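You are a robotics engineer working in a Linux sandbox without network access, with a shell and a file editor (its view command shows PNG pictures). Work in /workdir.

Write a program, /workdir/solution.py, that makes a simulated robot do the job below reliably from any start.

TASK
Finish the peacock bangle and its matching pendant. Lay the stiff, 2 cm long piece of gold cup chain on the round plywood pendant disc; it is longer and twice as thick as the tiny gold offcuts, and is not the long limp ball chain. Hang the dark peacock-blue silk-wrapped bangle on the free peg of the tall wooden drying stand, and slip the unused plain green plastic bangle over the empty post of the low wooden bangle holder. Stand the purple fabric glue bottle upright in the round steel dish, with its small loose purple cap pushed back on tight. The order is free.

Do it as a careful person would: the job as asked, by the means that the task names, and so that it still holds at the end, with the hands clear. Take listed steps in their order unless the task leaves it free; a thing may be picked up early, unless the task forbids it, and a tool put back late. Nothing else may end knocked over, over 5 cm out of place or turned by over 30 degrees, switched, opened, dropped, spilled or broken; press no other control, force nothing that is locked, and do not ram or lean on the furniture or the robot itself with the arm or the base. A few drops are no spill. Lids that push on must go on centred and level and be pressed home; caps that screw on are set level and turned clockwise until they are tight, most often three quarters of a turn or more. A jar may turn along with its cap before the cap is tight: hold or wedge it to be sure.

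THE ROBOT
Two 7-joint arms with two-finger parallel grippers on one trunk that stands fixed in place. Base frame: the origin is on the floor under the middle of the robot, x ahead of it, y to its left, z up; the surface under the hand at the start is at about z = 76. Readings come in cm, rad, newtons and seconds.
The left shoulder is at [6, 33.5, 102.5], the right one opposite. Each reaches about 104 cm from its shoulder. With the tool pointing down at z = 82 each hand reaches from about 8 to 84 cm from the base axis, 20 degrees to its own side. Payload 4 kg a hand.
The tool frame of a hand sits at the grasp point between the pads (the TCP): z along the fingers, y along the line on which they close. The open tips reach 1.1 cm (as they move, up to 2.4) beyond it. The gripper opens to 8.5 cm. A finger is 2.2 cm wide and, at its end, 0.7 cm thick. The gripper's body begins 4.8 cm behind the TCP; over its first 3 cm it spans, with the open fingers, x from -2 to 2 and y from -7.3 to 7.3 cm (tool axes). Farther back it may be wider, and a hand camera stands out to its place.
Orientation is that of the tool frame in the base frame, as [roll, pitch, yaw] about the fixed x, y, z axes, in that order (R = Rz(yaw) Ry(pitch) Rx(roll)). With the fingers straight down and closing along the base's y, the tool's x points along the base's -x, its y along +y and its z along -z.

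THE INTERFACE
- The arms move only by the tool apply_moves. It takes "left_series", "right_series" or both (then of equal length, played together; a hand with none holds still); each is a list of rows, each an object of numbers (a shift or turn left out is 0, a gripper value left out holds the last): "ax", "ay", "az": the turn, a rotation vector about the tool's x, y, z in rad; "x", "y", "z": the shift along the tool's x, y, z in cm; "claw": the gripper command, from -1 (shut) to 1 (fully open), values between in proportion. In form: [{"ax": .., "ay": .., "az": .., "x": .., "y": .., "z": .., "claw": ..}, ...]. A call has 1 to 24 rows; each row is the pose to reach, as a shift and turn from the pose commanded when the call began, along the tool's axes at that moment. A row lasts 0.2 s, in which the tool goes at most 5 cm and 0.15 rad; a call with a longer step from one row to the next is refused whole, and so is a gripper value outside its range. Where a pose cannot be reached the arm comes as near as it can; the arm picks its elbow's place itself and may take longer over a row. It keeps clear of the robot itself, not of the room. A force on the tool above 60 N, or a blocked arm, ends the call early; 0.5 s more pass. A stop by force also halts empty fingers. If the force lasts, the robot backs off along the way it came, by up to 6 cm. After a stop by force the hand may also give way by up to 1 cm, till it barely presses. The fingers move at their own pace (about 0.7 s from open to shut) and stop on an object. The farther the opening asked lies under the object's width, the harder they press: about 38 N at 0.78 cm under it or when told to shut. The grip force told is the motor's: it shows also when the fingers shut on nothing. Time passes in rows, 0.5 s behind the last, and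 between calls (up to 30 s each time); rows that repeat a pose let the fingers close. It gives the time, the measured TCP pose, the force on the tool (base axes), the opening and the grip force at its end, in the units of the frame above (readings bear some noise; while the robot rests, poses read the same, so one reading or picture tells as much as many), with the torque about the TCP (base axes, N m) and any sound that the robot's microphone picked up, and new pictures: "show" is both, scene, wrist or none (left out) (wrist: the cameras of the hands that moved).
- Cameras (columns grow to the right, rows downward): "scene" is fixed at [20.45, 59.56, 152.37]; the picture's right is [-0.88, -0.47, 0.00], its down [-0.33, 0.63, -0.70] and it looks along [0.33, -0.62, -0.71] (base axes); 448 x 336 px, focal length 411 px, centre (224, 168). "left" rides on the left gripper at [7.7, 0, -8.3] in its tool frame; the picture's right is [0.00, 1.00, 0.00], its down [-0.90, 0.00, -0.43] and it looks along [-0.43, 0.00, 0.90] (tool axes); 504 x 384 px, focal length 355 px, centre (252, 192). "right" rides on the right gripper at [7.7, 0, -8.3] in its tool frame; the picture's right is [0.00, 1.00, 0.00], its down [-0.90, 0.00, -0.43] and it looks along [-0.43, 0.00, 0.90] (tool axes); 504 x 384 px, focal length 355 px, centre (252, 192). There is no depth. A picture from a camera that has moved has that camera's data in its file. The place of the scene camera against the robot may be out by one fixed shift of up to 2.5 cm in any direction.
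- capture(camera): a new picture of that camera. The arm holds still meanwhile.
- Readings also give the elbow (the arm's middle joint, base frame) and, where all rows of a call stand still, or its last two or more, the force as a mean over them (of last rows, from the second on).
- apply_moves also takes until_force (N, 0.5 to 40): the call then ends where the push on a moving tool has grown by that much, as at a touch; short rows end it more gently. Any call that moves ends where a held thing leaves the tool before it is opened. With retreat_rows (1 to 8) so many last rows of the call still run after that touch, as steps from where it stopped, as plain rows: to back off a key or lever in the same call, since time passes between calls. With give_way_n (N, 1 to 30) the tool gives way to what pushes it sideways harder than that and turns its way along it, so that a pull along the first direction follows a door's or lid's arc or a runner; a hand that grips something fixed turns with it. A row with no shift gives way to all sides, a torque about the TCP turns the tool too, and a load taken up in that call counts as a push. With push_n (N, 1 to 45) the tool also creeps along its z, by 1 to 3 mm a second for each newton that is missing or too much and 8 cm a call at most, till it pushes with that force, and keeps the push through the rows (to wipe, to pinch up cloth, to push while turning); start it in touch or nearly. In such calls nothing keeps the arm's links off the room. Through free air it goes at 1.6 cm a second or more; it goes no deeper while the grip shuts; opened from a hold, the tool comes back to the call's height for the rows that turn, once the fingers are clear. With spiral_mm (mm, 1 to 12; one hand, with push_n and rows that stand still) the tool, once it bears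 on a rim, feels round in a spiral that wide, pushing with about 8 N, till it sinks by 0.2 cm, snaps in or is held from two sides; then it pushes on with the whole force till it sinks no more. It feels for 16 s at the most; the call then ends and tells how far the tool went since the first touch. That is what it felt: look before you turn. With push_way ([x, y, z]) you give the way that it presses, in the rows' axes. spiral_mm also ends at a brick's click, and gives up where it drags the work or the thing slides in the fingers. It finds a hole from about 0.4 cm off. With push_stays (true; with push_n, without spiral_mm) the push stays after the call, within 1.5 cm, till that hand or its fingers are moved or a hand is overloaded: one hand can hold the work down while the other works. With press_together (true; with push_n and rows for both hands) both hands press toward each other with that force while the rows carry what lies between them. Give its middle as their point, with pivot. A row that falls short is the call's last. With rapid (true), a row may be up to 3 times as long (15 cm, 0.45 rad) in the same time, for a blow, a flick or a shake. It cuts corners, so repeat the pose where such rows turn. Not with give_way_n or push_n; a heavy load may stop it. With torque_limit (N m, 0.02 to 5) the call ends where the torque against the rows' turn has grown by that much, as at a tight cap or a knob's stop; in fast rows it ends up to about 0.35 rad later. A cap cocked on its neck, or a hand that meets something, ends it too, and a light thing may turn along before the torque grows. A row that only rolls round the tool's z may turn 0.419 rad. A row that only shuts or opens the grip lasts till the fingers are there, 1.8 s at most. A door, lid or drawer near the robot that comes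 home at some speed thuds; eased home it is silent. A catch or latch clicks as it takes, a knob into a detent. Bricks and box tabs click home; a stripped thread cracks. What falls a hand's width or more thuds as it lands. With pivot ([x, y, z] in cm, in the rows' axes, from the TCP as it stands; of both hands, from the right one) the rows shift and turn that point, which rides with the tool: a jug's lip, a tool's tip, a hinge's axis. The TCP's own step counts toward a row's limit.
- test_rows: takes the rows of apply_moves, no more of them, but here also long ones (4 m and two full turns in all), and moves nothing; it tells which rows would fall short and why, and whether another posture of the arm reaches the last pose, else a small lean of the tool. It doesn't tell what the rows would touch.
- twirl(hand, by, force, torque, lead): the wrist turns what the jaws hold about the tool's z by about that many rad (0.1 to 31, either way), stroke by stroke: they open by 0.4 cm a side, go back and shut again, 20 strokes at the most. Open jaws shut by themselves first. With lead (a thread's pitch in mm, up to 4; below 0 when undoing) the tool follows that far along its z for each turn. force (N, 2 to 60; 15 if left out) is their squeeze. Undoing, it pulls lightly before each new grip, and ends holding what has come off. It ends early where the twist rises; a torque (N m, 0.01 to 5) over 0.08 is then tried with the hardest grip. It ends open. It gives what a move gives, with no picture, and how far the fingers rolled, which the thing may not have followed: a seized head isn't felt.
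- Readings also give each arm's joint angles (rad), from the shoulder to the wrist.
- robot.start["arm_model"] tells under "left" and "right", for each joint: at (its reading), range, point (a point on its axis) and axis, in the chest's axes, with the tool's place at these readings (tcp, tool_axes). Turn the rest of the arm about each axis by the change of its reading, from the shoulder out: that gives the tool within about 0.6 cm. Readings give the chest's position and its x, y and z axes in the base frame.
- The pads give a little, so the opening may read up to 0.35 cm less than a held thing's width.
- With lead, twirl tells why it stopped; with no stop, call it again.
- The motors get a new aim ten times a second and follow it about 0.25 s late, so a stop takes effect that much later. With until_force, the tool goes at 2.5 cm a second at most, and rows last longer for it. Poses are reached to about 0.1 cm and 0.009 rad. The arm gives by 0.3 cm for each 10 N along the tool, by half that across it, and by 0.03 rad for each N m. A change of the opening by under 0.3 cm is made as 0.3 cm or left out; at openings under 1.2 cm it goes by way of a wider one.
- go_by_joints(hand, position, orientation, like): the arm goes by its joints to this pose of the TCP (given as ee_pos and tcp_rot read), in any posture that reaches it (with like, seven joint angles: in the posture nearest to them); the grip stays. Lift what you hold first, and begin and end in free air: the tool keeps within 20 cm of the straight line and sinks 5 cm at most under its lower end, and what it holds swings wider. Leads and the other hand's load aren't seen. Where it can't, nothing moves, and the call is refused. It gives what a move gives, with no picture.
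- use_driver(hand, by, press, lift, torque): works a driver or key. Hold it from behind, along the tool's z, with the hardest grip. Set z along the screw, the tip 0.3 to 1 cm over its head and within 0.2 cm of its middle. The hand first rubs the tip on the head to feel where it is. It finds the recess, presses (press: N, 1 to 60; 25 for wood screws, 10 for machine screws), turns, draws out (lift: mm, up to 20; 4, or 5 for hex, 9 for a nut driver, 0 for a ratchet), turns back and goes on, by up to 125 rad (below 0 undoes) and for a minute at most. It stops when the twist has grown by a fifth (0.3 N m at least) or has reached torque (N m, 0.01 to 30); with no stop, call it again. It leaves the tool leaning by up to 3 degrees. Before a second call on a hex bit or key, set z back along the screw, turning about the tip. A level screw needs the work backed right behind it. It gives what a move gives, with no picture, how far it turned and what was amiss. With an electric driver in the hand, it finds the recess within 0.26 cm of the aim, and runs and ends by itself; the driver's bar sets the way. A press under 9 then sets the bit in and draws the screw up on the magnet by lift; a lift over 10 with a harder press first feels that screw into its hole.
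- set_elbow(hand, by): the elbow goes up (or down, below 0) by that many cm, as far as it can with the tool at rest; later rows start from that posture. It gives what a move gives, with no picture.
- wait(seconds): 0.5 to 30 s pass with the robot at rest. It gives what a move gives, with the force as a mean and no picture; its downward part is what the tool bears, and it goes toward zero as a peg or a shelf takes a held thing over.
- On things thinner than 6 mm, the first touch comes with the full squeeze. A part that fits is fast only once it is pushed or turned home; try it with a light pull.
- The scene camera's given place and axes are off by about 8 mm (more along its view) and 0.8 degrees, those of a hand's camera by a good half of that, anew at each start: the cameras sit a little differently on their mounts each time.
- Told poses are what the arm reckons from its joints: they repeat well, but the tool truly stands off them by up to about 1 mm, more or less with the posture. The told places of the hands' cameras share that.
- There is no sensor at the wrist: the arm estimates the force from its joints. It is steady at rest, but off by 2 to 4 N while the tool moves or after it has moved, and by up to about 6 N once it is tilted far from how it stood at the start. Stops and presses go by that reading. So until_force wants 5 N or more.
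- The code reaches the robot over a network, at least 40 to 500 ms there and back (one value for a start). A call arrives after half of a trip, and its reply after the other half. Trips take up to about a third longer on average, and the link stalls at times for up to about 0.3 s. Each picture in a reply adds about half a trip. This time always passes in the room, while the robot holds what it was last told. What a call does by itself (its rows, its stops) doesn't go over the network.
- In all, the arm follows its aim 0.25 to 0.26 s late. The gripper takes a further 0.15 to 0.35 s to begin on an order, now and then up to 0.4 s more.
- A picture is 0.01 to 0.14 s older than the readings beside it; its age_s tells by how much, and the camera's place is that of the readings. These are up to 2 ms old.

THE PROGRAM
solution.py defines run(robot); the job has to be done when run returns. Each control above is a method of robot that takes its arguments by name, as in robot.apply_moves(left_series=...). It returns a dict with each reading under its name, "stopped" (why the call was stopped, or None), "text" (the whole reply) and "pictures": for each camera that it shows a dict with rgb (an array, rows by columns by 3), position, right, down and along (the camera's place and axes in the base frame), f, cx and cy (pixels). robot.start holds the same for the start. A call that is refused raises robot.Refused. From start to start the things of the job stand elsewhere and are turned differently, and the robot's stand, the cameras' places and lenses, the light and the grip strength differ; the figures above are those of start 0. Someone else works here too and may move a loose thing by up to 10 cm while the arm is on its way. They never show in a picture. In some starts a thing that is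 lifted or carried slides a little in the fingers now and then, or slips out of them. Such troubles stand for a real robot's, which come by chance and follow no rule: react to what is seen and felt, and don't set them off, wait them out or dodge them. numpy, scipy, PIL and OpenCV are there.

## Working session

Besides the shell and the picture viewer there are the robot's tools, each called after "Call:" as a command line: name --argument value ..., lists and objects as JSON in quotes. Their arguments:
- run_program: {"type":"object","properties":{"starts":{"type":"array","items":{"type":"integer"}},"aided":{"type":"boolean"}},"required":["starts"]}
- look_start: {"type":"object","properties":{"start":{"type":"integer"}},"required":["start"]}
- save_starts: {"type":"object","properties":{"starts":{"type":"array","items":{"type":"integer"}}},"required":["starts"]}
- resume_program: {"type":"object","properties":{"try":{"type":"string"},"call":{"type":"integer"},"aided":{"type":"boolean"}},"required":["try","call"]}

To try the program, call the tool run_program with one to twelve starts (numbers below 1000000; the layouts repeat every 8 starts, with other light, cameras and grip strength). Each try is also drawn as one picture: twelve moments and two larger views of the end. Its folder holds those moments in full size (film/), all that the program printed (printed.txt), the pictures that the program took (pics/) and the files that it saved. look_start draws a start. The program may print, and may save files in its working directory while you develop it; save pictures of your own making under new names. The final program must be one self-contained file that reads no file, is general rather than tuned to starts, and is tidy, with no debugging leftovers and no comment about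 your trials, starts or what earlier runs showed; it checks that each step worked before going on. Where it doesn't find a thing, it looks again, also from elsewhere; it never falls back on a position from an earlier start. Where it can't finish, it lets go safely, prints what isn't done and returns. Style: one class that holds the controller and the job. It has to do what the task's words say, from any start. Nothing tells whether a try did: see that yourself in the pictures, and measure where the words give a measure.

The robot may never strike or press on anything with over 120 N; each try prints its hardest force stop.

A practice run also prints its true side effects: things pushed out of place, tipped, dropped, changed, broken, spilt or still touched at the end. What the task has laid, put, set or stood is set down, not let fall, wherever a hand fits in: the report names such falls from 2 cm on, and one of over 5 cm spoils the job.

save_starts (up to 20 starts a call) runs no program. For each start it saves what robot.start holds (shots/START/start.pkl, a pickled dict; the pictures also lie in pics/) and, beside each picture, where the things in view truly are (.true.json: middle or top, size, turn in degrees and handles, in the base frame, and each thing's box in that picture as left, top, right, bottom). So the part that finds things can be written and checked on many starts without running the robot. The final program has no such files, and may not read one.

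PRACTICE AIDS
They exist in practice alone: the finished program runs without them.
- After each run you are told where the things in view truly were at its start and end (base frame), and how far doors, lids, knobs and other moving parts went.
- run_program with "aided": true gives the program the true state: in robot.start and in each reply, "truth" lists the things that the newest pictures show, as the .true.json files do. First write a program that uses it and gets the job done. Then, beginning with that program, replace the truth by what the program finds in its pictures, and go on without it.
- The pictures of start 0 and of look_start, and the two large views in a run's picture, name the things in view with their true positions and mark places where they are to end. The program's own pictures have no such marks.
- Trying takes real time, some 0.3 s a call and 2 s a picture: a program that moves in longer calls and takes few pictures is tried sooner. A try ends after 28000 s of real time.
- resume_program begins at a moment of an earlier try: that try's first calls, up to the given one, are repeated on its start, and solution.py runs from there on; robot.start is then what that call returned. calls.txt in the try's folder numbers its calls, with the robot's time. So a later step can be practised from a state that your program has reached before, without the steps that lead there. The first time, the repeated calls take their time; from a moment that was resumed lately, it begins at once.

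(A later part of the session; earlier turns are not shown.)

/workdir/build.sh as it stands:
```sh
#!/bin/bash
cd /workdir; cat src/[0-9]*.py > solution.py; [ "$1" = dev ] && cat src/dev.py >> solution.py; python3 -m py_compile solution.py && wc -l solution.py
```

```bash
cd /workdir && ./build.sh dev && wc -l solution.py src/*.py && cat src/1_head.py
```

```text
1644 solution.py
  1644 solution.py
   367 src/1_head.py
    86 src/2_core.py
   340 src/3_vision.py
   211 src/4_plan.py
   173 src/5_move.py
   377 src/6_job.py
    90 src/dev.py
    20 src/resume.py
  3308 total
"""Finish the peacock bangle and its pendant with a two-armed robot.

The hand cameras survey the table and are calibrated on its grain. Each thing is a set of convex
parts whose outline is fitted to colour cues in several pictures. Grips and placings are chosen
by the room that they leave to hand and arm. Every pick and every placing is checked by eye just
before and just after it, and a step that did not work is planned anew from what is seen.

Lengths are in cm. A pose is a 4 x 4 matrix in the base frame.
"""
import contextlib
import itertools
from operator import itemgetter
from types import SimpleNamespace as Record

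import cv2
import numpy as np
from scipy.ndimage import (binary_dilation, binary_erosion, map_coordinates, maximum_filter1d,
                           median_filter)
from scipy.optimize import least_squares, minimize
from scipy.spatial import ConvexHull
from scipy.spatial.transform import Rotation

HANDS = ('left', 'right')
OTHER = {'left': 'right', 'right': 'left'}
SIDE = {'left': 1, 'right': -1}
AHEAD, LEFT, UP = np.eye(3)
DEGREE = np.pi / 180

TABLE_HEIGHT = 76.0                                          # refined by the calibration
WORK_AREA = ((20, 116), (-62, 62))

# What goes where, in the order of work.
DESTINATIONS = {'bottle': 'dish', 'cap': 'bottle', 'green': 'holder', 'peacock': 'stand',
                'chain': 'disc'}
BANGLES = ('green', 'peacock')
WATCHED = ('bottle', 'cap')                                  # the free hand watches these being put
EXPOSED = ('peacock', 'bottle')                              # later steps could knock these down

STAND_OFF = 9.0                                              # a straight approach or retreat
CARRY_HEIGHT = 3.0                                           # of a load's underside over the table
CREEP = np.array([0.92, 0.6, 0.28, -0.04, -0.36])            # openings past a width, to shut softly
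TOUCH = 40.0                                                 # the planning cost of a collision

# Errors that a fit allows for: shifts along x, y, z and turns about them.
RESTING = (0.5, 0.5, 0, 0, 0, 0.15)
LOOSE = (0.8, 0.8, 0.8, 0.25, 0.25, 0.25)
SLID = (0.4, 0.03, 0.4, 0, 0, 0)
SLID_AND_TURNED = (0.4, 0.03, 0.4, 0, 0.15, 0)
SLID_AND_TWISTED = (0.5, 0.05, 0.5, 0.12, 0.12, 0.12)

# Camera places (x, y, z) and tool headings and tilts of the left hand's survey; the right mirrors.
SURVEY = ((52, 32, 124, 15, 20), (50, 10, 122, -55, 20), (66, 2, 120, -35, 30),
          (84, 6, 118, -15, 40), (88, 26, 120, 5, 38), (74, 22, 120, 35, 32),
          (64, 20, 114, 55, 30), (48, 30, 116, -5, 45))

# How each thing is taken and put.
#   contact: where along its axis the pads meet it; asides: how far beside that axis they may;
#   sink: how far their lowest corner goes below that; floor: how high they stay over its underside;
#   angles: between the fingers and its axis, the best first;
#   width: where it is gripped; reads: the openings that prove a grip; opening: the one before it;
#   nods: the tilts at which it may be let go, as it rights itself from them;
#   run_up: the straight last stretch of a placing; play: the error that may be taken out unseen;
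#   limits: how far it may end from its goal across and along that stretch, and in degrees.
HANDLING = {
    'bottle': Record(contact=7.2, asides=(0,), sink=1.3, floor=0.5, angles=(57, 50, 64, 72, 82),
                     width=3.8, reads=(3.2, 4.3), opening=6.0, nods=(0,),
                     run_up=4.5, play=1.0, limits=(1.6, 0.7, 7)),
    'cap': Record(contact=1.7, asides=(0,), sink=0.8, floor=0.2, angles=(55, 47, 63, 75, 90, 105),
                  width=1.2, reads=(0.7, 1.8), opening=2.5, nods=(0,),
                  run_up=4.1, play=0.15, limits=(0.5, 0.9, 15)),
    'green': Record(contact=0, asides=(0,), sink=0.6, floor=0.12, angles=(27, 35, 43, 50),
                    width=6.8, reads=(6.0, 7.4), opening=8.3, nods=(0, -6, 6, -12, 12),
                    run_up=10.0, play=1.5, limits=(3.0, 1.0, 25)),
    'peacock': Record(contact=0, asides=(-3.27, 3.27), sink=0.6, floor=0.12, angles=(35, 45, 25, 55),
                      width=0.4, reads=(0.25, 1.0), opening=2.2, nods=(0, -10, 10, -20, 20),
                      run_up=7.5, play=1.5, limits=(1.7, 3.2, 40)),
    'chain': Record(contact=0.2, asides=(0,), sink=0, floor=0.4, angles=(0, 8, 16, 24, 32),
                    width=0.37, reads=(0.28, 0.6), opening=1.6, nods=(0,),
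                    run_up=3.5, play=1.5, limits=(1.8, 0.7, 20)),
}


# ---------------------------------------------------------------------------------- geometry

def frame(axes=np.eye(3), place=(0, 0, 0)):
    pose = np.eye(4)
    pose[:3, :3], pose[:3, 3] = axes, place
    return pose


def turn(vector):
    return cv2.Rodrigues(np.array(vector, float))[0]


def turn_vector(axes):
    return Rotation.from_matrix(axes).as_rotvec()


def swing(source, target):
    """The rotation vector that takes one unit vector to another by the shortest way."""
    normal = np.cross(source, target)
    sine = np.linalg.norm(normal)
    return normal * np.arctan2(sine, source @ target) / max(sine, 1e-9)


def wrapped(angle):
    return (angle + np.pi) % (2 * np.pi) - np.pi


def carried(pose, points):
    return np.asarray(points) @ pose[:3, :3].T + pose[:3, 3]


def shifted(pose, by):
    return frame(pose[:3, :3], pose[:3, 3] + by)


def apart(first, second):
    """The distance and the angle between two poses."""
    return (np.linalg.norm(first[:3, 3] - second[:3, 3]),
            np.linalg.norm(turn_vector(first[:3, :3].T @ second[:3, :3])))


def between(start, end, stride=3.5):
    """Poses on the straight way from one pose to another, each within one row of the last."""
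    distance, angle = apart(start, end)
    count = int(max(distance / stride, angle / 0.12)) + 1
    vector = turn_vector(start[:3, :3].T @ end[:3, :3])
    return [frame(start[:3, :3] @ turn(vector * share),
                  start[:3, 3] + (end[:3, 3] - start[:3, 3]) * share)
            for share in np.arange(1, count + 1) / count]


def along(stations, stride=3.5):
    """Poses on the straight ways from each station to the next."""
    return [pose for leg in zip(stations, stations[1:]) for pose in between(*leg, stride)]


def drawn_back(tool, by):
    return shifted(tool, -by * tool[:3, 2])


def leaning(heading, tilt, flipped=False):
    """Tool axes with the fingers leaning from straight down towards a heading.

    The camera is on the upper side of the hand, or on the lower side when flipped.
    """
    down = np.diag([-1, 1, -1] if flipped else [1, -1, -1])
    return turn(UP * heading) @ turn(-LEFT * tilt) @ down


def from_segment(points, start, end):
    """The distances of points from a line segment."""
    line = end - start
    share = np.clip((points - start) @ line / (line @ line), 0, 1)
    return np.linalg.norm(points - start - share[:, None] * line, axis=1)


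def ramp(values, low, high):
    return np.clip((values - low) / (high - low), 0, 1)


def paint(canvas, pixels, value):
    """Fill the convex hull of some pixel positions."""
    hull = cv2.convexHull(np.round(np.clip(pixels, -5e3, 5e3) * 16).astype(np.int32))
    cv2.fillConvexPoly(canvas, hull, value, cv2.LINE_8, 4)


# ------------------------------------------------------------------------------------ shapes

def block(x, y, z):
    return np.array(list(itertools.product(x, y, z)), float)


def revolved(sections, angles=np.arange(20) * np.pi / 10):
    """Corners of (radius, height) sections turned about z."""
    return np.array([[r * np.cos(a), r * np.sin(a), z] for r, z in sections for a in angles])


def hollow(sections, count=20):
    """A ring with this cross-section, as convex pieces."""
    return [revolved(sections, np.array([i, i + 1]) * 2 * np.pi / count) for i in range(count)]


def rod(radius, start, end):
    start, end = np.array(start, float), np.array(end, float)
    length = np.linalg.norm(end - start)
    pose = frame(turn(swing(UP, (end - start) / length)), start)
    return carried(pose, revolved([(radius, 0), (radius, length)]))


def skin(parts, spacing=0.4):
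    """Points that cover the surfaces of convex parts."""
    points = []
    for corners in parts:
        for a, b, c in corners[ConvexHull(corners).simplices]:
            steps = int(max(map(np.linalg.norm, (a - b, b - c, c - a))) / spacing) + 1
            i, j = np.tril_indices(steps + 1)
            points.append(a + np.outer(i / steps, b - a) + np.outer(j / steps, c - b))
    points = np.concatenate(points)
    return points[np.unique(np.round(points / spacing), axis=0, return_index=True)[1]]


def thing(title, parts, rests, level, round_when_upright=True, solid=None, aloof=1, vague=()):
    """Describe a thing.

    parts: (colour cue, corners) of its convex parts; the first cue is its main colour.
    rests: (axes, height of its origin) for each way in which it may lie, the safest first.
    level: the height in its own frame at which its main colour is looked for.
    solid: its parts as an obstacle, if they differ from those that are seen.
    aloof: how much its main colour just beside its outline counts against a match.
    vague: colours that shade or lettering give its main colour; they count neither way.
    """
    corners = np.concatenate([part for _, part in parts])
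    low, high = corners.min(axis=0), corners.max(axis=0)
    return Record(title=title, parts=parts, rests=rests, level=level, corners=corners,
                  colours=list(dict.fromkeys(colour for colour, _ in parts)), least_match=0.4,
                  middle=(low + high) / 2, extent=high - low, size=np.linalg.norm(high - low),
                  round_when_upright=round_when_upright, aloof=aloof, vague=vague,
                  points=skin(solid or [part for _, part in parts]))


def from_thing(points, name, pose):
    """The distances of points from the cylinder that a thing fills."""
    shape = THINGS[name]
    x, y, z = (carried(np.linalg.inv(pose), points) - shape.middle).T
    beyond = np.array([np.hypot(x, y), abs(z)]) - shape.extent[::2, None] / 2
    return np.hypot(*np.maximum(beyond, 0))


UPRIGHT, LYING, MIRRORED = np.eye(3), turn(LEFT * np.pi / 2), np.diag([1, -1, 1])
PEG_TIP, PEG_RADIUS = np.array([-5.5, -5.5, 16.2]), 0.5      # the free peg runs along +x
POST_FOOT, POST_HEIGHT = np.array([-4.6, 0, 1.4]), 7.7       # the empty post
DISH_FLOOR, DISC_TOP, CAP_SEAT, NOZZLE_TIP = 0.7, 0.3, 12.1, 14.6
BANGLE_BORE = 3.1
BANGLE = hollow([(BANGLE_BORE, -0.58), (BANGLE_BORE, 0.58), (3.45, 0.35), (3.45, -0.35)])

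THINGS = {
    'bottle': thing(
        'glue bottle',
        [('purple', revolved([(1.9, 0), (1.9, 9.9)])),
         ('white', revolved([(1.9, 9.9), (1.7, 10.4), (1.15, 10.8)])),
         ('white', revolved([(1.15, 10.8), (1.15, CAP_SEAT)])),
         ('white', revolved([(0.48, CAP_SEAT), (0.13, NOZZLE_TIP)]))],
        [(LYING, 1.9), (UPRIGHT, 0), (turn(LEFT * 65 * DEGREE), 2.4)], 5,
        vague=('black', 'white')),
    'cap': thing(
        'glue cap', [('purple', revolved([(0.7, 0), (0.45, 3)]))],
        [(turn(LEFT * 95 * DEGREE), 0.7), (UPRIGHT, 0)], 1.5, vague=('black',)),
    'green': thing(
        'green bangle', [('green', part) for part in BANGLE], [(UPRIGHT, 0.6), (UPRIGHT, 2)], 0),
    'peacock': thing(
        'peacock bangle', [('peacock', part) for part in BANGLE], [(UPRIGHT, 0.6), (UPRIGHT, 2)], 0,
        vague=('grey',)),
    'stand': thing(
        'drying stand',
        [('wood', block((-6, 6), (-10, 10), (0, 1.4))),
         ('wood', block((3.5, 5.5), (-1.25, 1.25), (1.4, 15))),
         ('wood', block((3.5, 5.5), (-7.5, 7.5), (15, 17.5))),
         ('wood', rod(PEG_RADIUS, PEG_TIP, PEG_TIP + 9 * AHEAD)),
         ('wood', rod(PEG_RADIUS, (-5.5, 5.5, 16.2), (3.5, 5.5, 16.2))),
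         ('thing', rod(3.6, (-3.4, 5.5, 13.7), (2.6, 5.5, 13.7)))],
        [(UPRIGHT, 0), (MIRRORED, 0)], 1.4, round_when_upright=False),
    'holder': thing(
        'bangle holder',
        [('wood', block((-9.5, 9.5), (-5, 5), (0, 1.4))),
         ('wood', rod(0.9, POST_FOOT, POST_FOOT + POST_HEIGHT * UP)),
         ('wood', rod(0.9, (4.6, 0, 7.5), (4.6, 0, 9.1))),
         ('thing', rod(3.4, (4.6, 0, 1.4), (4.6, 0, 7.5)))],
        [(UPRIGHT, 0)], 1.4, round_when_upright=False),
    'dish': thing(
        'steel dish', [('thing', revolved([(3.2, 1), (4.75, 3.1)]))], [(UPRIGHT, 0)], 3.1,
        solid=hollow([(2.6, DISH_FLOOR), (3.4, 0), (4.6, 3.1), (4.75, 3.1)])),
    'disc': thing(
        'pendant disc', [('wood', revolved([(3, 0), (3, DISC_TOP)]))], [(UPRIGHT, 0)], DISC_TOP),
    'chain': thing(
        'cup chain', [('gold', block((-1, 1), (-0.19, 0.19), (0, 0.35)))],
        [(UPRIGHT, 0), (UPRIGHT, DISC_TOP)], 0.2, round_when_upright=False, aloof=3),
}


# -------------------------------------------------------------------------------------- hand

CAMERA_PLACE = np.array([7.7, 0, -8.3])                      # in the tool frame
PAD_HALF_WIDTH, FULL_OPENING, LINK_RADIUS = 1.1, 8.5, 4.8


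def tip_reach(opening):
    """How far the finger tips stand beyond the tool's centre; their links swing on an arc."""
    return np.sqrt(5.75 ** 2 - (opening / 2 - 0.55) ** 2) - 3.3


def hand_boxes(opening):
    """The hand as rounded boxes in the tool frame, and the room that each should keep."""
    tip, half = tip_reach(opening), opening / 2
    finger = [((-1.1, 1.1), (half, half + 0.65), (tip - 3.75, tip), 0, 0.5),
              ((-0.8, 0.8), (half + 0.65, half + 1.25), (tip - 4.5, tip - 0.5), 0, 0.5),
              ((-1.5, 1.5), (half, half + 3), (tip - 6.2, tip - 3.75), 0, 1.2),
              ((-2, 2), (0.8 * half, 5.6 + 0.2 * opening), (-9.8, tip - 6), 0, 1.5)]
    body = [((-2, 2), (-2.5, 2.5), (-10, -4.8), 0, 1.5),
            ((-5.4, -3), (-2, 2), (-12, -8.2), 0, 2),
            ((4, 10), (-1.3, 1.3), (-11.7, -8.3), 0, 2),
            ((3.5, 8), (-4.6, 4.6), (-16.4, -14.2), 0, 2.5),
            ((0, 0), (0, 0), (-25, -11), 3.9, 2.5),
            ((0, 0), (0, 0), (-31, -28), 5.5, 3)]
    mirror = [(x, (-y[1], -y[0]), z, radius, room) for x, y, z, radius, room in finger]
    boxes = finger + mirror + body
    limits = np.array([box[:3] for box in boxes], float)
    return Record(middle=limits.mean(axis=2), half=np.ptp(limits, axis=2) / 2,
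                  radius=np.array([box[3] for box in boxes]),
                  room=np.array([box[4] for box in boxes]))


def hand_parts(opening, margin):
    """The corners of the hand's boxes, grown by a margin."""
    boxes = hand_boxes(opening)
    halves = boxes.half + boxes.radius[:, None] + margin
    return boxes.middle[:, None] + halves[:, None] * block((-1, 1), (-1, 1), (-1, 1))


# ------------------------------------------------------------------------------------ colour

TABLE_COLOUR = np.array([0.66, 1, 0.92])


def white_balance(pictures):
    """Channel gains that bring the green table top to its reference colour."""
    pixels = np.concatenate([cv2.blur(rgb, (5, 5))[::6, ::6].reshape(-1, 3) for rgb in pictures])
    pixels = pixels + 1.0
    red, green = pixels[:, 0], pixels[:, 1]
    table = pixels[(green > 1.12 * red) & (green > 40) & (green < 130)]
    return TABLE_COLOUR / np.median(table / table[:, 1:2], axis=0) if len(table) else np.ones(3)


def colour_cues(rgb, gains):
    """For each colour, how much every pixel looks like it (0 to 1); 'thing' is all but table."""
    gains = gains.astype(np.float32)
    image = cv2.GaussianBlur(rgb.astype(np.float32), (0, 0), 0.7) * gains
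    logs = np.log(image + 6)
    red, blue = logs[..., 0] - logs[..., 1], logs[..., 2] - logs[..., 1]
    yellow = np.log((image[..., 0] + 20) / (image[..., 2] + 20))
    spot = cv2.getStructuringElement(cv2.MORPH_ELLIPSE, (17, 17))
    thin_yellow = cv2.morphologyEx(yellow, cv2.MORPH_TOPHAT, spot)
    thin_dark = cv2.morphologyEx(np.log(image[..., 2] + 20), cv2.MORPH_BLACKHAT, spot)
    gold_on_table = ramp(thin_yellow, 0.15, 0.7) * ramp(yellow, -0.1, 0.15)
    gold_on_wood = (ramp(thin_yellow, 0.08, 0.25) * ramp(thin_dark, 0.15, 0.4)
                    * ramp(yellow - thin_yellow, 0, 0.1))
    purple = ramp(blue, 0.2, 0.45) * ramp(red, -0.1, 0.05) * ramp(blue - red, -0.1, 0.1)
    green = ramp(red, -0.5, -0.75) * ramp(blue, -0.18, -0.32)
    green_by_wood = ramp(red, -0.15, -0.3) * ramp(blue, -0.35, -0.5)
    teal = ramp(red, -0.55, -0.75) * ramp(blue, -0.2, -0.1)
    slate = ramp(blue, 0.02, 0.09) * ramp(red, -0.05, -0.15)
    bright, light = image.min(axis=2), cv2.blur(image.max(axis=2), (3, 3))
    warm = ramp(red, -0.28, -0.16)
    return {
        'purple': cv2.morphologyEx(purple, cv2.MORPH_CLOSE, np.ones((7, 7))),
        'green': np.maximum(green, green_by_wood),
        'peacock': np.maximum(teal, slate) * ramp(blue, 0.4, 0.3),
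        'gold': np.maximum(gold_on_table, gold_on_wood) * ramp(blue, 0.1, 0) * ramp(red, 0.8, 0.6),
        'white': warm * ramp(bright, 35, 65) * ramp(abs(blue + 0.03), 0.27, 0.17),
        'black': ramp(light, 38, 24) * ramp(red, -0.2, -0.1),
        'grey': ramp(light, 75, 55) * ramp(abs(red + 0.07), 0.27, 0.17),
        'wood': warm * np.maximum(ramp(blue, -0.08, -0.18), ramp(bright, 170, 200)),
        'thing': np.maximum.reduce([warm, ramp(blue, 0.08, 0.2), ramp(blue, -0.25, -0.35),
                                    ramp(red, -0.65, -0.85)]),
    }
```

```bash
cd /workdir && cat src/6_job.py
```

```text
    # --------------------------------------------------------------------------------- looking

    def face(self, hand, target, distance, wishes):
        """Point a hand's camera at a target, if it can get there. Returns whether it did."""
        tool = self.vantage(hand, target, distance, wishes)
        try:
            if tool is not None:
                self.travel(hand, tool)
        except self.robot.Refused:
            return False
        return tool is not None

    def look_round(self, target, distance, count):
        """Pictures of a point from above, slanting from several sides, by a free hand."""
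        hand = OTHER[self.held.hand] if self.held else min(
            HANDS, key=lambda h: np.linalg.norm(self.arms[h].shoulder - target))
        if not self.held:
            self.park(OTHER[hand])
        self.set_opening(hand, FULL_OPENING)
        ahead = np.arctan2(*(target - self.arms[hand].shoulder)[1::-1])
        return [self.capture(hand) for side in (-1.1, 1.1, np.pi)[:count]
                if self.face(hand, target, distance, [leaning(ahead + side, 25 * DEGREE)[:, 2]])]

    def loose_things(self):
        """The things that are neither in the hand nor put in their place."""
        return [name for name in THINGS if not (self.held and name == self.held.name)
                and not (name in DESTINATIONS and self.is_done(name))]

    def survey(self):
        """Picture the whole table, each time from other places, and find all things on it."""
        first = not self.calibrated
        views = [self.as_view(hand, self.robot.start['pictures'][hand]) for hand in HANDS if first]
        for hand in HANDS:
            self.park(hand)
        for hand in HANDS:
            self.set_opening(hand, FULL_OPENING)
            for x, y, z, heading, tilt in SURVEY + self.random.uniform(-5, 5, 5) * (not first):
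                axes = leaning(SIDE[hand] * heading * DEGREE, tilt * DEGREE)
                eye = [x, SIDE[hand] * y, z + self.table - TABLE_HEIGHT]
                self.travel(hand, self.within_reach(hand, frame(axes, eye - axes @ CAMERA_PLACE)))
                views.append(self.capture(hand))
            self.park(hand)
        if first:
            self.calibrate(views)
            self.calibrated = True
        for name in self.loose_things():
            if name not in self.places or not self.confirm(name, views):
                self.search(name, views)
        self.map_clutter(views)

    def lose(self, name):
        """Note that a thing is no longer where it was believed to be."""
        self.last_seen[name] = carried(self.known()[name], THINGS[name].middle)
        self.places.pop(name, None)
        if self.held and self.held.name == name:
            self.held = None

    def find(self, name):
        """Look for a thing round the place where it was last, and then all over the table."""
        if name not in self.places and name in self.last_seen:
            views = self.look_round(np.append(self.last_seen[name][:2], self.table + 4), 38, 3)
            others = [other for other in self.loose_things() if other in self.places]
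            for missing in [name] + [other for other in others if not self.review(other, views)]:
                self.search(missing, views)
        if name not in self.places and not self.held and self.spare_surveys:
            self.spare_surveys -= 1
            self.survey()
        if name not in self.places:
            raise Setback(f'the {THINGS[name].title} is not to be found')

    def review(self, name, views, visible=0.6):
        """Where views show a thing's place well, refine its pose. False if it has gone."""
        fit = self.fit(name, self.places[name], views, RESTING)
        if fit.visible > visible and fit.match < THINGS[name].least_match:
            self.lose(name)
        elif fit.visible > visible:
            self.adopt(name, fit.pose)
        return name in self.places

    def measure_grip(self, views):
        """See how the held thing sits in the fingers."""
        name, tool = self.held.name, self.tool(self.held.hand)
        if not self.feels_held():
            raise Setback('it is not in the fingers')
        if name == 'chain':                                  # the pads hide it
            return
        spreads = SLID, SLID_AND_TWISTED if any(HANDLING[name].asides) else SLID_AND_TURNED
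        fit = self.plainest_fit(name, tool @ self.held.grip, views, spreads, tool[:3, :3])
        if fit.match > 0.3:
            self.held.grip = np.linalg.inv(tool) @ fit.pose

    # ----------------------------------------------------------------------------------- steps

    def pick(self, name, plan):
        """Take a thing, making sure by eye that it is there, first from afar and then close by."""
        hand, rule = plan.hand, HANDLING[name]
        in_thing = np.linalg.inv(self.places[name]) @ plan.grasp
        self.park(OTHER[hand])
        if self.is_wound(hand):
            self.park(hand)
        self.set_opening(hand, rule.opening)
        self.travel(hand, drawn_back(plan.grasp, STAND_OFF))
        self.look_at(name, hand)
        grasp = self.places[name] @ in_thing
        self.way_out = hand, [self.tool(hand)]
        self.move(hand, [drawn_back(grasp, 5)])
        if self.feel(hand, grasp, force=10, stride=0.5) > 0.4:
            self.failed.append(plan)
            raise Setback('the fingers met something')
        self.look_at(name, hand)
        self.move(hand, [self.places[name] @ in_thing])
        if name == 'chain':                                  # it is pinched right on its ground
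            self.feel(hand, shifted(self.tool(hand), -UP), stride=0.2)
        gently = name == 'green' and not self.snags          # after a snag a jolt may free the thread
        self.set_opening(hand, *(rule.width + CREEP if gently else ()), 0)
        self.held = Record(name=name, hand=hand, grip=self.grip_of(name, self.tool(hand)), tries=0)
        del self.places[name]
        if not (self.feels_held() and rule.reads[0] < self.opening(hand) < rule.reads[1]):
            self.failed.append(plan)
            self.release()
            self.lose(name)
            raise Setback('the fingers did not close on it')
        self.way_out = None

    def lift(self):
        """Raise the held thing a little; the green bangle must leave behind what lay across it."""
        name, hand = self.held.name, self.held.hand
        raised = self.within_reach(hand, shifted(self.tool(hand), CARRY_HEIGHT * UP), 72.9)
        if name == 'green' and len(self.threads):
            self.shed_threads()
        self.move(hand, [raised], stride=1.5)
        if name == 'green' and self.snags < 3:
            views = [self.capture(hand)]
            self.measure_grip(views)
            if len(self.threads_on(self.known()[name], views, 0.45, height=0.2)):
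                self.snags += 1
                self.set_down()
                raise Setback('a thread hangs on it')

    def shed_threads(self):
        """Tip the bangle just over its place, so that the threads on it slide off and stay there."""
        hand, spot = self.held.hand, self.threads.mean(axis=0)
        level, points = self.tool(hand), self.obstacles()
        in_tool = carried(np.linalg.inv(level), spot)
        boxes, stations = hand_boxes(self.opening(hand)), []
        for angle in np.linspace(0, 84 * DEGREE - np.arccos(-level[2, 2]), 6):
            axes = level[:3, :3] @ turn(LEFT * np.copysign(angle, level[2, 0]))
            poses = [frame(axes, spot + rise * UP - axes @ in_tool)
                     for rise in np.arange(0.5, 8, 0.5)]
            costs = [0.2 * i + self.crowding(hand, pose, boxes, points, laden=True)
                     for i, pose in enumerate(poses)]
            if min(costs) >= TOUCH:
                break
            stations.append(poses[np.argmin(costs)])
        self.follow(hand, stations, stride=0.7)
        self.call('wait', seconds=2)
        self.move(hand, stations[:0:-1] + [shifted(level, 2 * UP)], stride=1)

    def look_at(self, name, hand):
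        """Make sure with a hand's camera that a thing is still where it was."""
        before, view = self.places[name], self.capture(hand)
        if not self.confirm(name, [view]):
            self.false_leads.append((name, before))
            self.lose(name)
            raise Setback('it is not where it was')
        if name == 'green' and not len(self.threads):
            self.threads = self.threads_on(self.places[name], [view], 0.25)
        middles = [carried(pose, THINGS[name].middle) for pose in (before, self.places[name])]
        if np.linalg.norm(middles[1] - middles[0]) > 1:
            raise Setback('it has moved')

    def watch(self, target):
        """Bring the free hand to where it sees a point from beside the holding one."""
        hand = OTHER[self.held.hand]
        across = np.cross(self.tool(self.held.hand)[:3, 2] + 0.01 * AHEAD, UP)
        across *= 0.87 / np.linalg.norm(across)
        self.set_opening(hand, FULL_OPENING)
        self.face(hand, target, 22, [across - 0.5 * UP, -across - 0.5 * UP])

    def eyes(self, name):
        """Pictures of the held thing; where it takes care, the free hand watches too."""
        hands = HANDS if name in WATCHED else [self.held.hand]
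        return [self.capture(hand) for hand in hands]

    def line_up(self, name):
        """Bring the held thing to the start of its run-up. Returns the tool's pose at the goal."""
        hand, destination = self.held.hand, DESTINATIONS[name]
        in_sight = False
        for _ in range(8):
            self.find(destination)
            goal = self.goal(name)
            tool = self.best_placing(name, hand, self.held.grip, goal, self.obstacles(),
                                     self.tool(hand) if in_sight else None).tool
            if tool is None or not self.is_due(name):
                self.set_aside()
                raise Setback('it cannot be put in its place like this')
            start = shifted(tool, goal.stations[0])
            distance, angle = apart(self.tool(hand), start)
            if in_sight and distance < 3 and angle < 0.4:
                self.move(hand, [start])
                if distance < HANDLING[name].play and angle < 0.15:
                    return tool
            else:
                self.park(OTHER[hand])
                self.travel(hand, start)
                if name in WATCHED:
                    self.watch(carried(self.known()[name], THINGS[name].middle) + goal.way)
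            views = self.eyes(name)
            self.measure_grip(views)
            in_sight = self.confirm(destination, views)
            if not in_sight:
                self.lose(destination)
        raise Setback('it could not be lined up')

    def bring_in(self, name, tool, goal):
        """Move the held thing along its run-up until it rests."""
        hand = self.held.hand
        near = shifted(tool, goal.stations[-1])
        start = self.tool(hand)
        self.way_out = hand, [start]
        if self.feel(hand, near, force=8, stride=0.5) > 0.4:
            raise Setback('it met something on its way in')
        self.way_out = hand, [near, start]
        beyond = 0 if name in BANGLES else 1                 # a bangle gives way and is not felt
        self.feel(hand, shifted(tool, beyond * goal.way), stride=0.2)

    def press_cap(self):
        """Push the cap down the nozzle bit by bit, keeping it in line, until it has snapped on."""
        hand, way = self.held.hand, self.goal('cap').way
        start, pushed, drift = self.tool(hand)[:3, 3], np.zeros(3), np.zeros(3)
        for _ in range(14):
            step = 0.2 * way - drift + (drift @ way) * way
            self.follow(hand, [shifted(self.tool(hand), step)])
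            pushed, drift = pushed + step, self.tool(hand)[:3, 3] - start
            if -way @ self.state[hand + '_ft_force'] > (15 if self.capped else 25):
                break
        self.follow(hand, [shifted(self.tool(hand), drift - pushed)])       # the wrist unbends
        if not self.capped:
            raise Setback('it did not snap on')

    def release(self):
        """Let go and draw the hand back."""
        name, hand = self.held.name, self.held.hand
        self.places[name] = self.known()[name]
        self.held = None
        self.set_opening(hand, HANDLING[name].opening)
        self.way_out = hand, [self.within_reach(hand, drawn_back(self.tool(hand), STAND_OFF), 72.9)]
        self.move(*self.way_out, stride=2)
        self.way_out = None

    def put(self, name):
        """Put the held thing in its place, let go and see where it has ended."""
        hand, destination = self.held.hand, DESTINATIONS[name]
        self.bring_in(name, self.line_up(name), self.goal(name))
        views = self.eyes(name)
        if not self.review(destination, views, 0.15):
            raise Setback(f'the {THINGS[destination].title} has gone')
        if name != 'cap':                                    # too little of the cap shows now
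            self.measure_grip(views)
        if not self.at_goal(name):
            raise Setback('it is not over its place')
        if name == 'cap':
            self.press_cap()
        self.release()
        self.call('wait', seconds=1)
        views = [self.capture(h) for h in (HANDS if name in WATCHED else [hand])]
        self.places[name] = self.settled(name)
        spreads = (RESTING, LOOSE) if name == 'bottle' else (RESTING,)      # only it can stay aslant
        if name == 'cap':
            self.capped = self.review(name, views, 0.3)
            self.places.pop(name, None)                      # from now on it goes with the bottle
        elif not self.confirm(name, views, spreads):
            self.lose(name)

    def set_aside(self):
        """Set the held thing down on a free spot of the table."""
        name, hand = self.held.name, self.held.hand
        goal = self.free_spot(name)
        tool = self.best_placing(name, hand, self.held.grip, goal, self.obstacles()).tool
        if tool is None:
            raise Setback('there is no place to set it down')
        self.park(OTHER[hand])
        self.travel(hand, shifted(tool, goal.stations[0]))
        self.set_down()

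    def set_down(self):
        """Lower the held thing until it rests, and let go."""
        name, hand = self.held.name, self.held.hand
        underside = self.load(self.tool(hand))[:, 2].min()
        self.feel(hand, shifted(self.tool(hand), (self.table - underside - 0.6) * UP))
        self.release()
        self.lose(name)

    def recover(self):
        """Back off after a setback, and find out whether the load is still in the fingers."""
        self.call('wait', seconds=1)
        if self.held and self.held.name == 'cap' and self.capped:
            self.release()
            self.lose('cap')
        if self.held and not self.feels_held():
            self.lose(self.held.name)
        if self.way_out:
            (hand, stations), self.way_out = self.way_out, None
            self.follow(hand, stations, stride=1.5)

    def is_done(self, name):
        return self.capped if name == 'cap' else name in self.places and self.at_goal(name)

    def is_due(self, name):
        return not self.is_done(name) and (name != 'cap' or self.is_done('bottle'))

    def advance(self, name):
        """Take a thing from wherever it is to its place, or first to where that is possible."""
        if not self.held:
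            self.find(DESTINATIONS[name])
            self.find(name)
            if not self.is_due(name):
                return
            plan = self.plan(name, self.goal(name))
            direct = plan is not None
            plan = plan or self.plan(name, self.free_spot(name))
            if plan is None:
                points = carried(self.places[name], THINGS[name].points)
                self.clutter = np.concatenate([self.clutter, points])
                self.false_leads.append((name, self.places[name]))
                self.lose(name)
                raise Setback('no hand can get at it')
            self.pick(name, plan)
            self.lift()
            if not direct:
                self.set_aside()
                return
        self.held.tries += 1
        if self.held.tries > 3:                              # it is taken with a fresh grip
            self.set_aside()
        else:
            self.put(name)

    def inspect(self, name):
        """Look again at a thing that was put earlier."""
        views = self.look_round(carried(self.places[name], THINGS[name].middle), 30, 1)
        self.review(name, views)

    def attempt(self, title, step, *arguments):
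        """Run a step, and back off if it meets with a setback. Returns whether it went through."""
        try:
            step(*arguments)
            return True
        except (Setback, self.robot.Refused) as trouble:
            print(f'{title}: {trouble}')
        if step != self.recover:
            self.attempt('backing off', self.recover)
        return False

    def work(self):
        any(self.attempt('survey', self.survey) for _ in range(3))
        for _ in range(3):
            self.false_leads, self.spare_surveys = [], 2
            for name in DESTINATIONS:
                for _ in range(7):
                    if self.is_due(name):
                        self.attempt(THINGS[name].title, self.advance, name)
                for step in (self.set_aside, self.set_aside, self.set_down):
                    if self.held:
                        self.attempt('letting go', step)
            for name in filter(self.is_done, EXPOSED):
                self.attempt('inspection', self.inspect, name)
            if all(map(self.is_done, DESTINATIONS)):
                break
        for hand in HANDS:
            any(self.attempt('parking', self.park, hand) for _ in range(2))
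        undone = [THINGS[name].title for name in DESTINATIONS if not self.is_done(name)]
        print('Not done: ' + ', '.join(undone) if undone else 'The job is done.')


def run(robot):
    BangleJob(robot).work()
```

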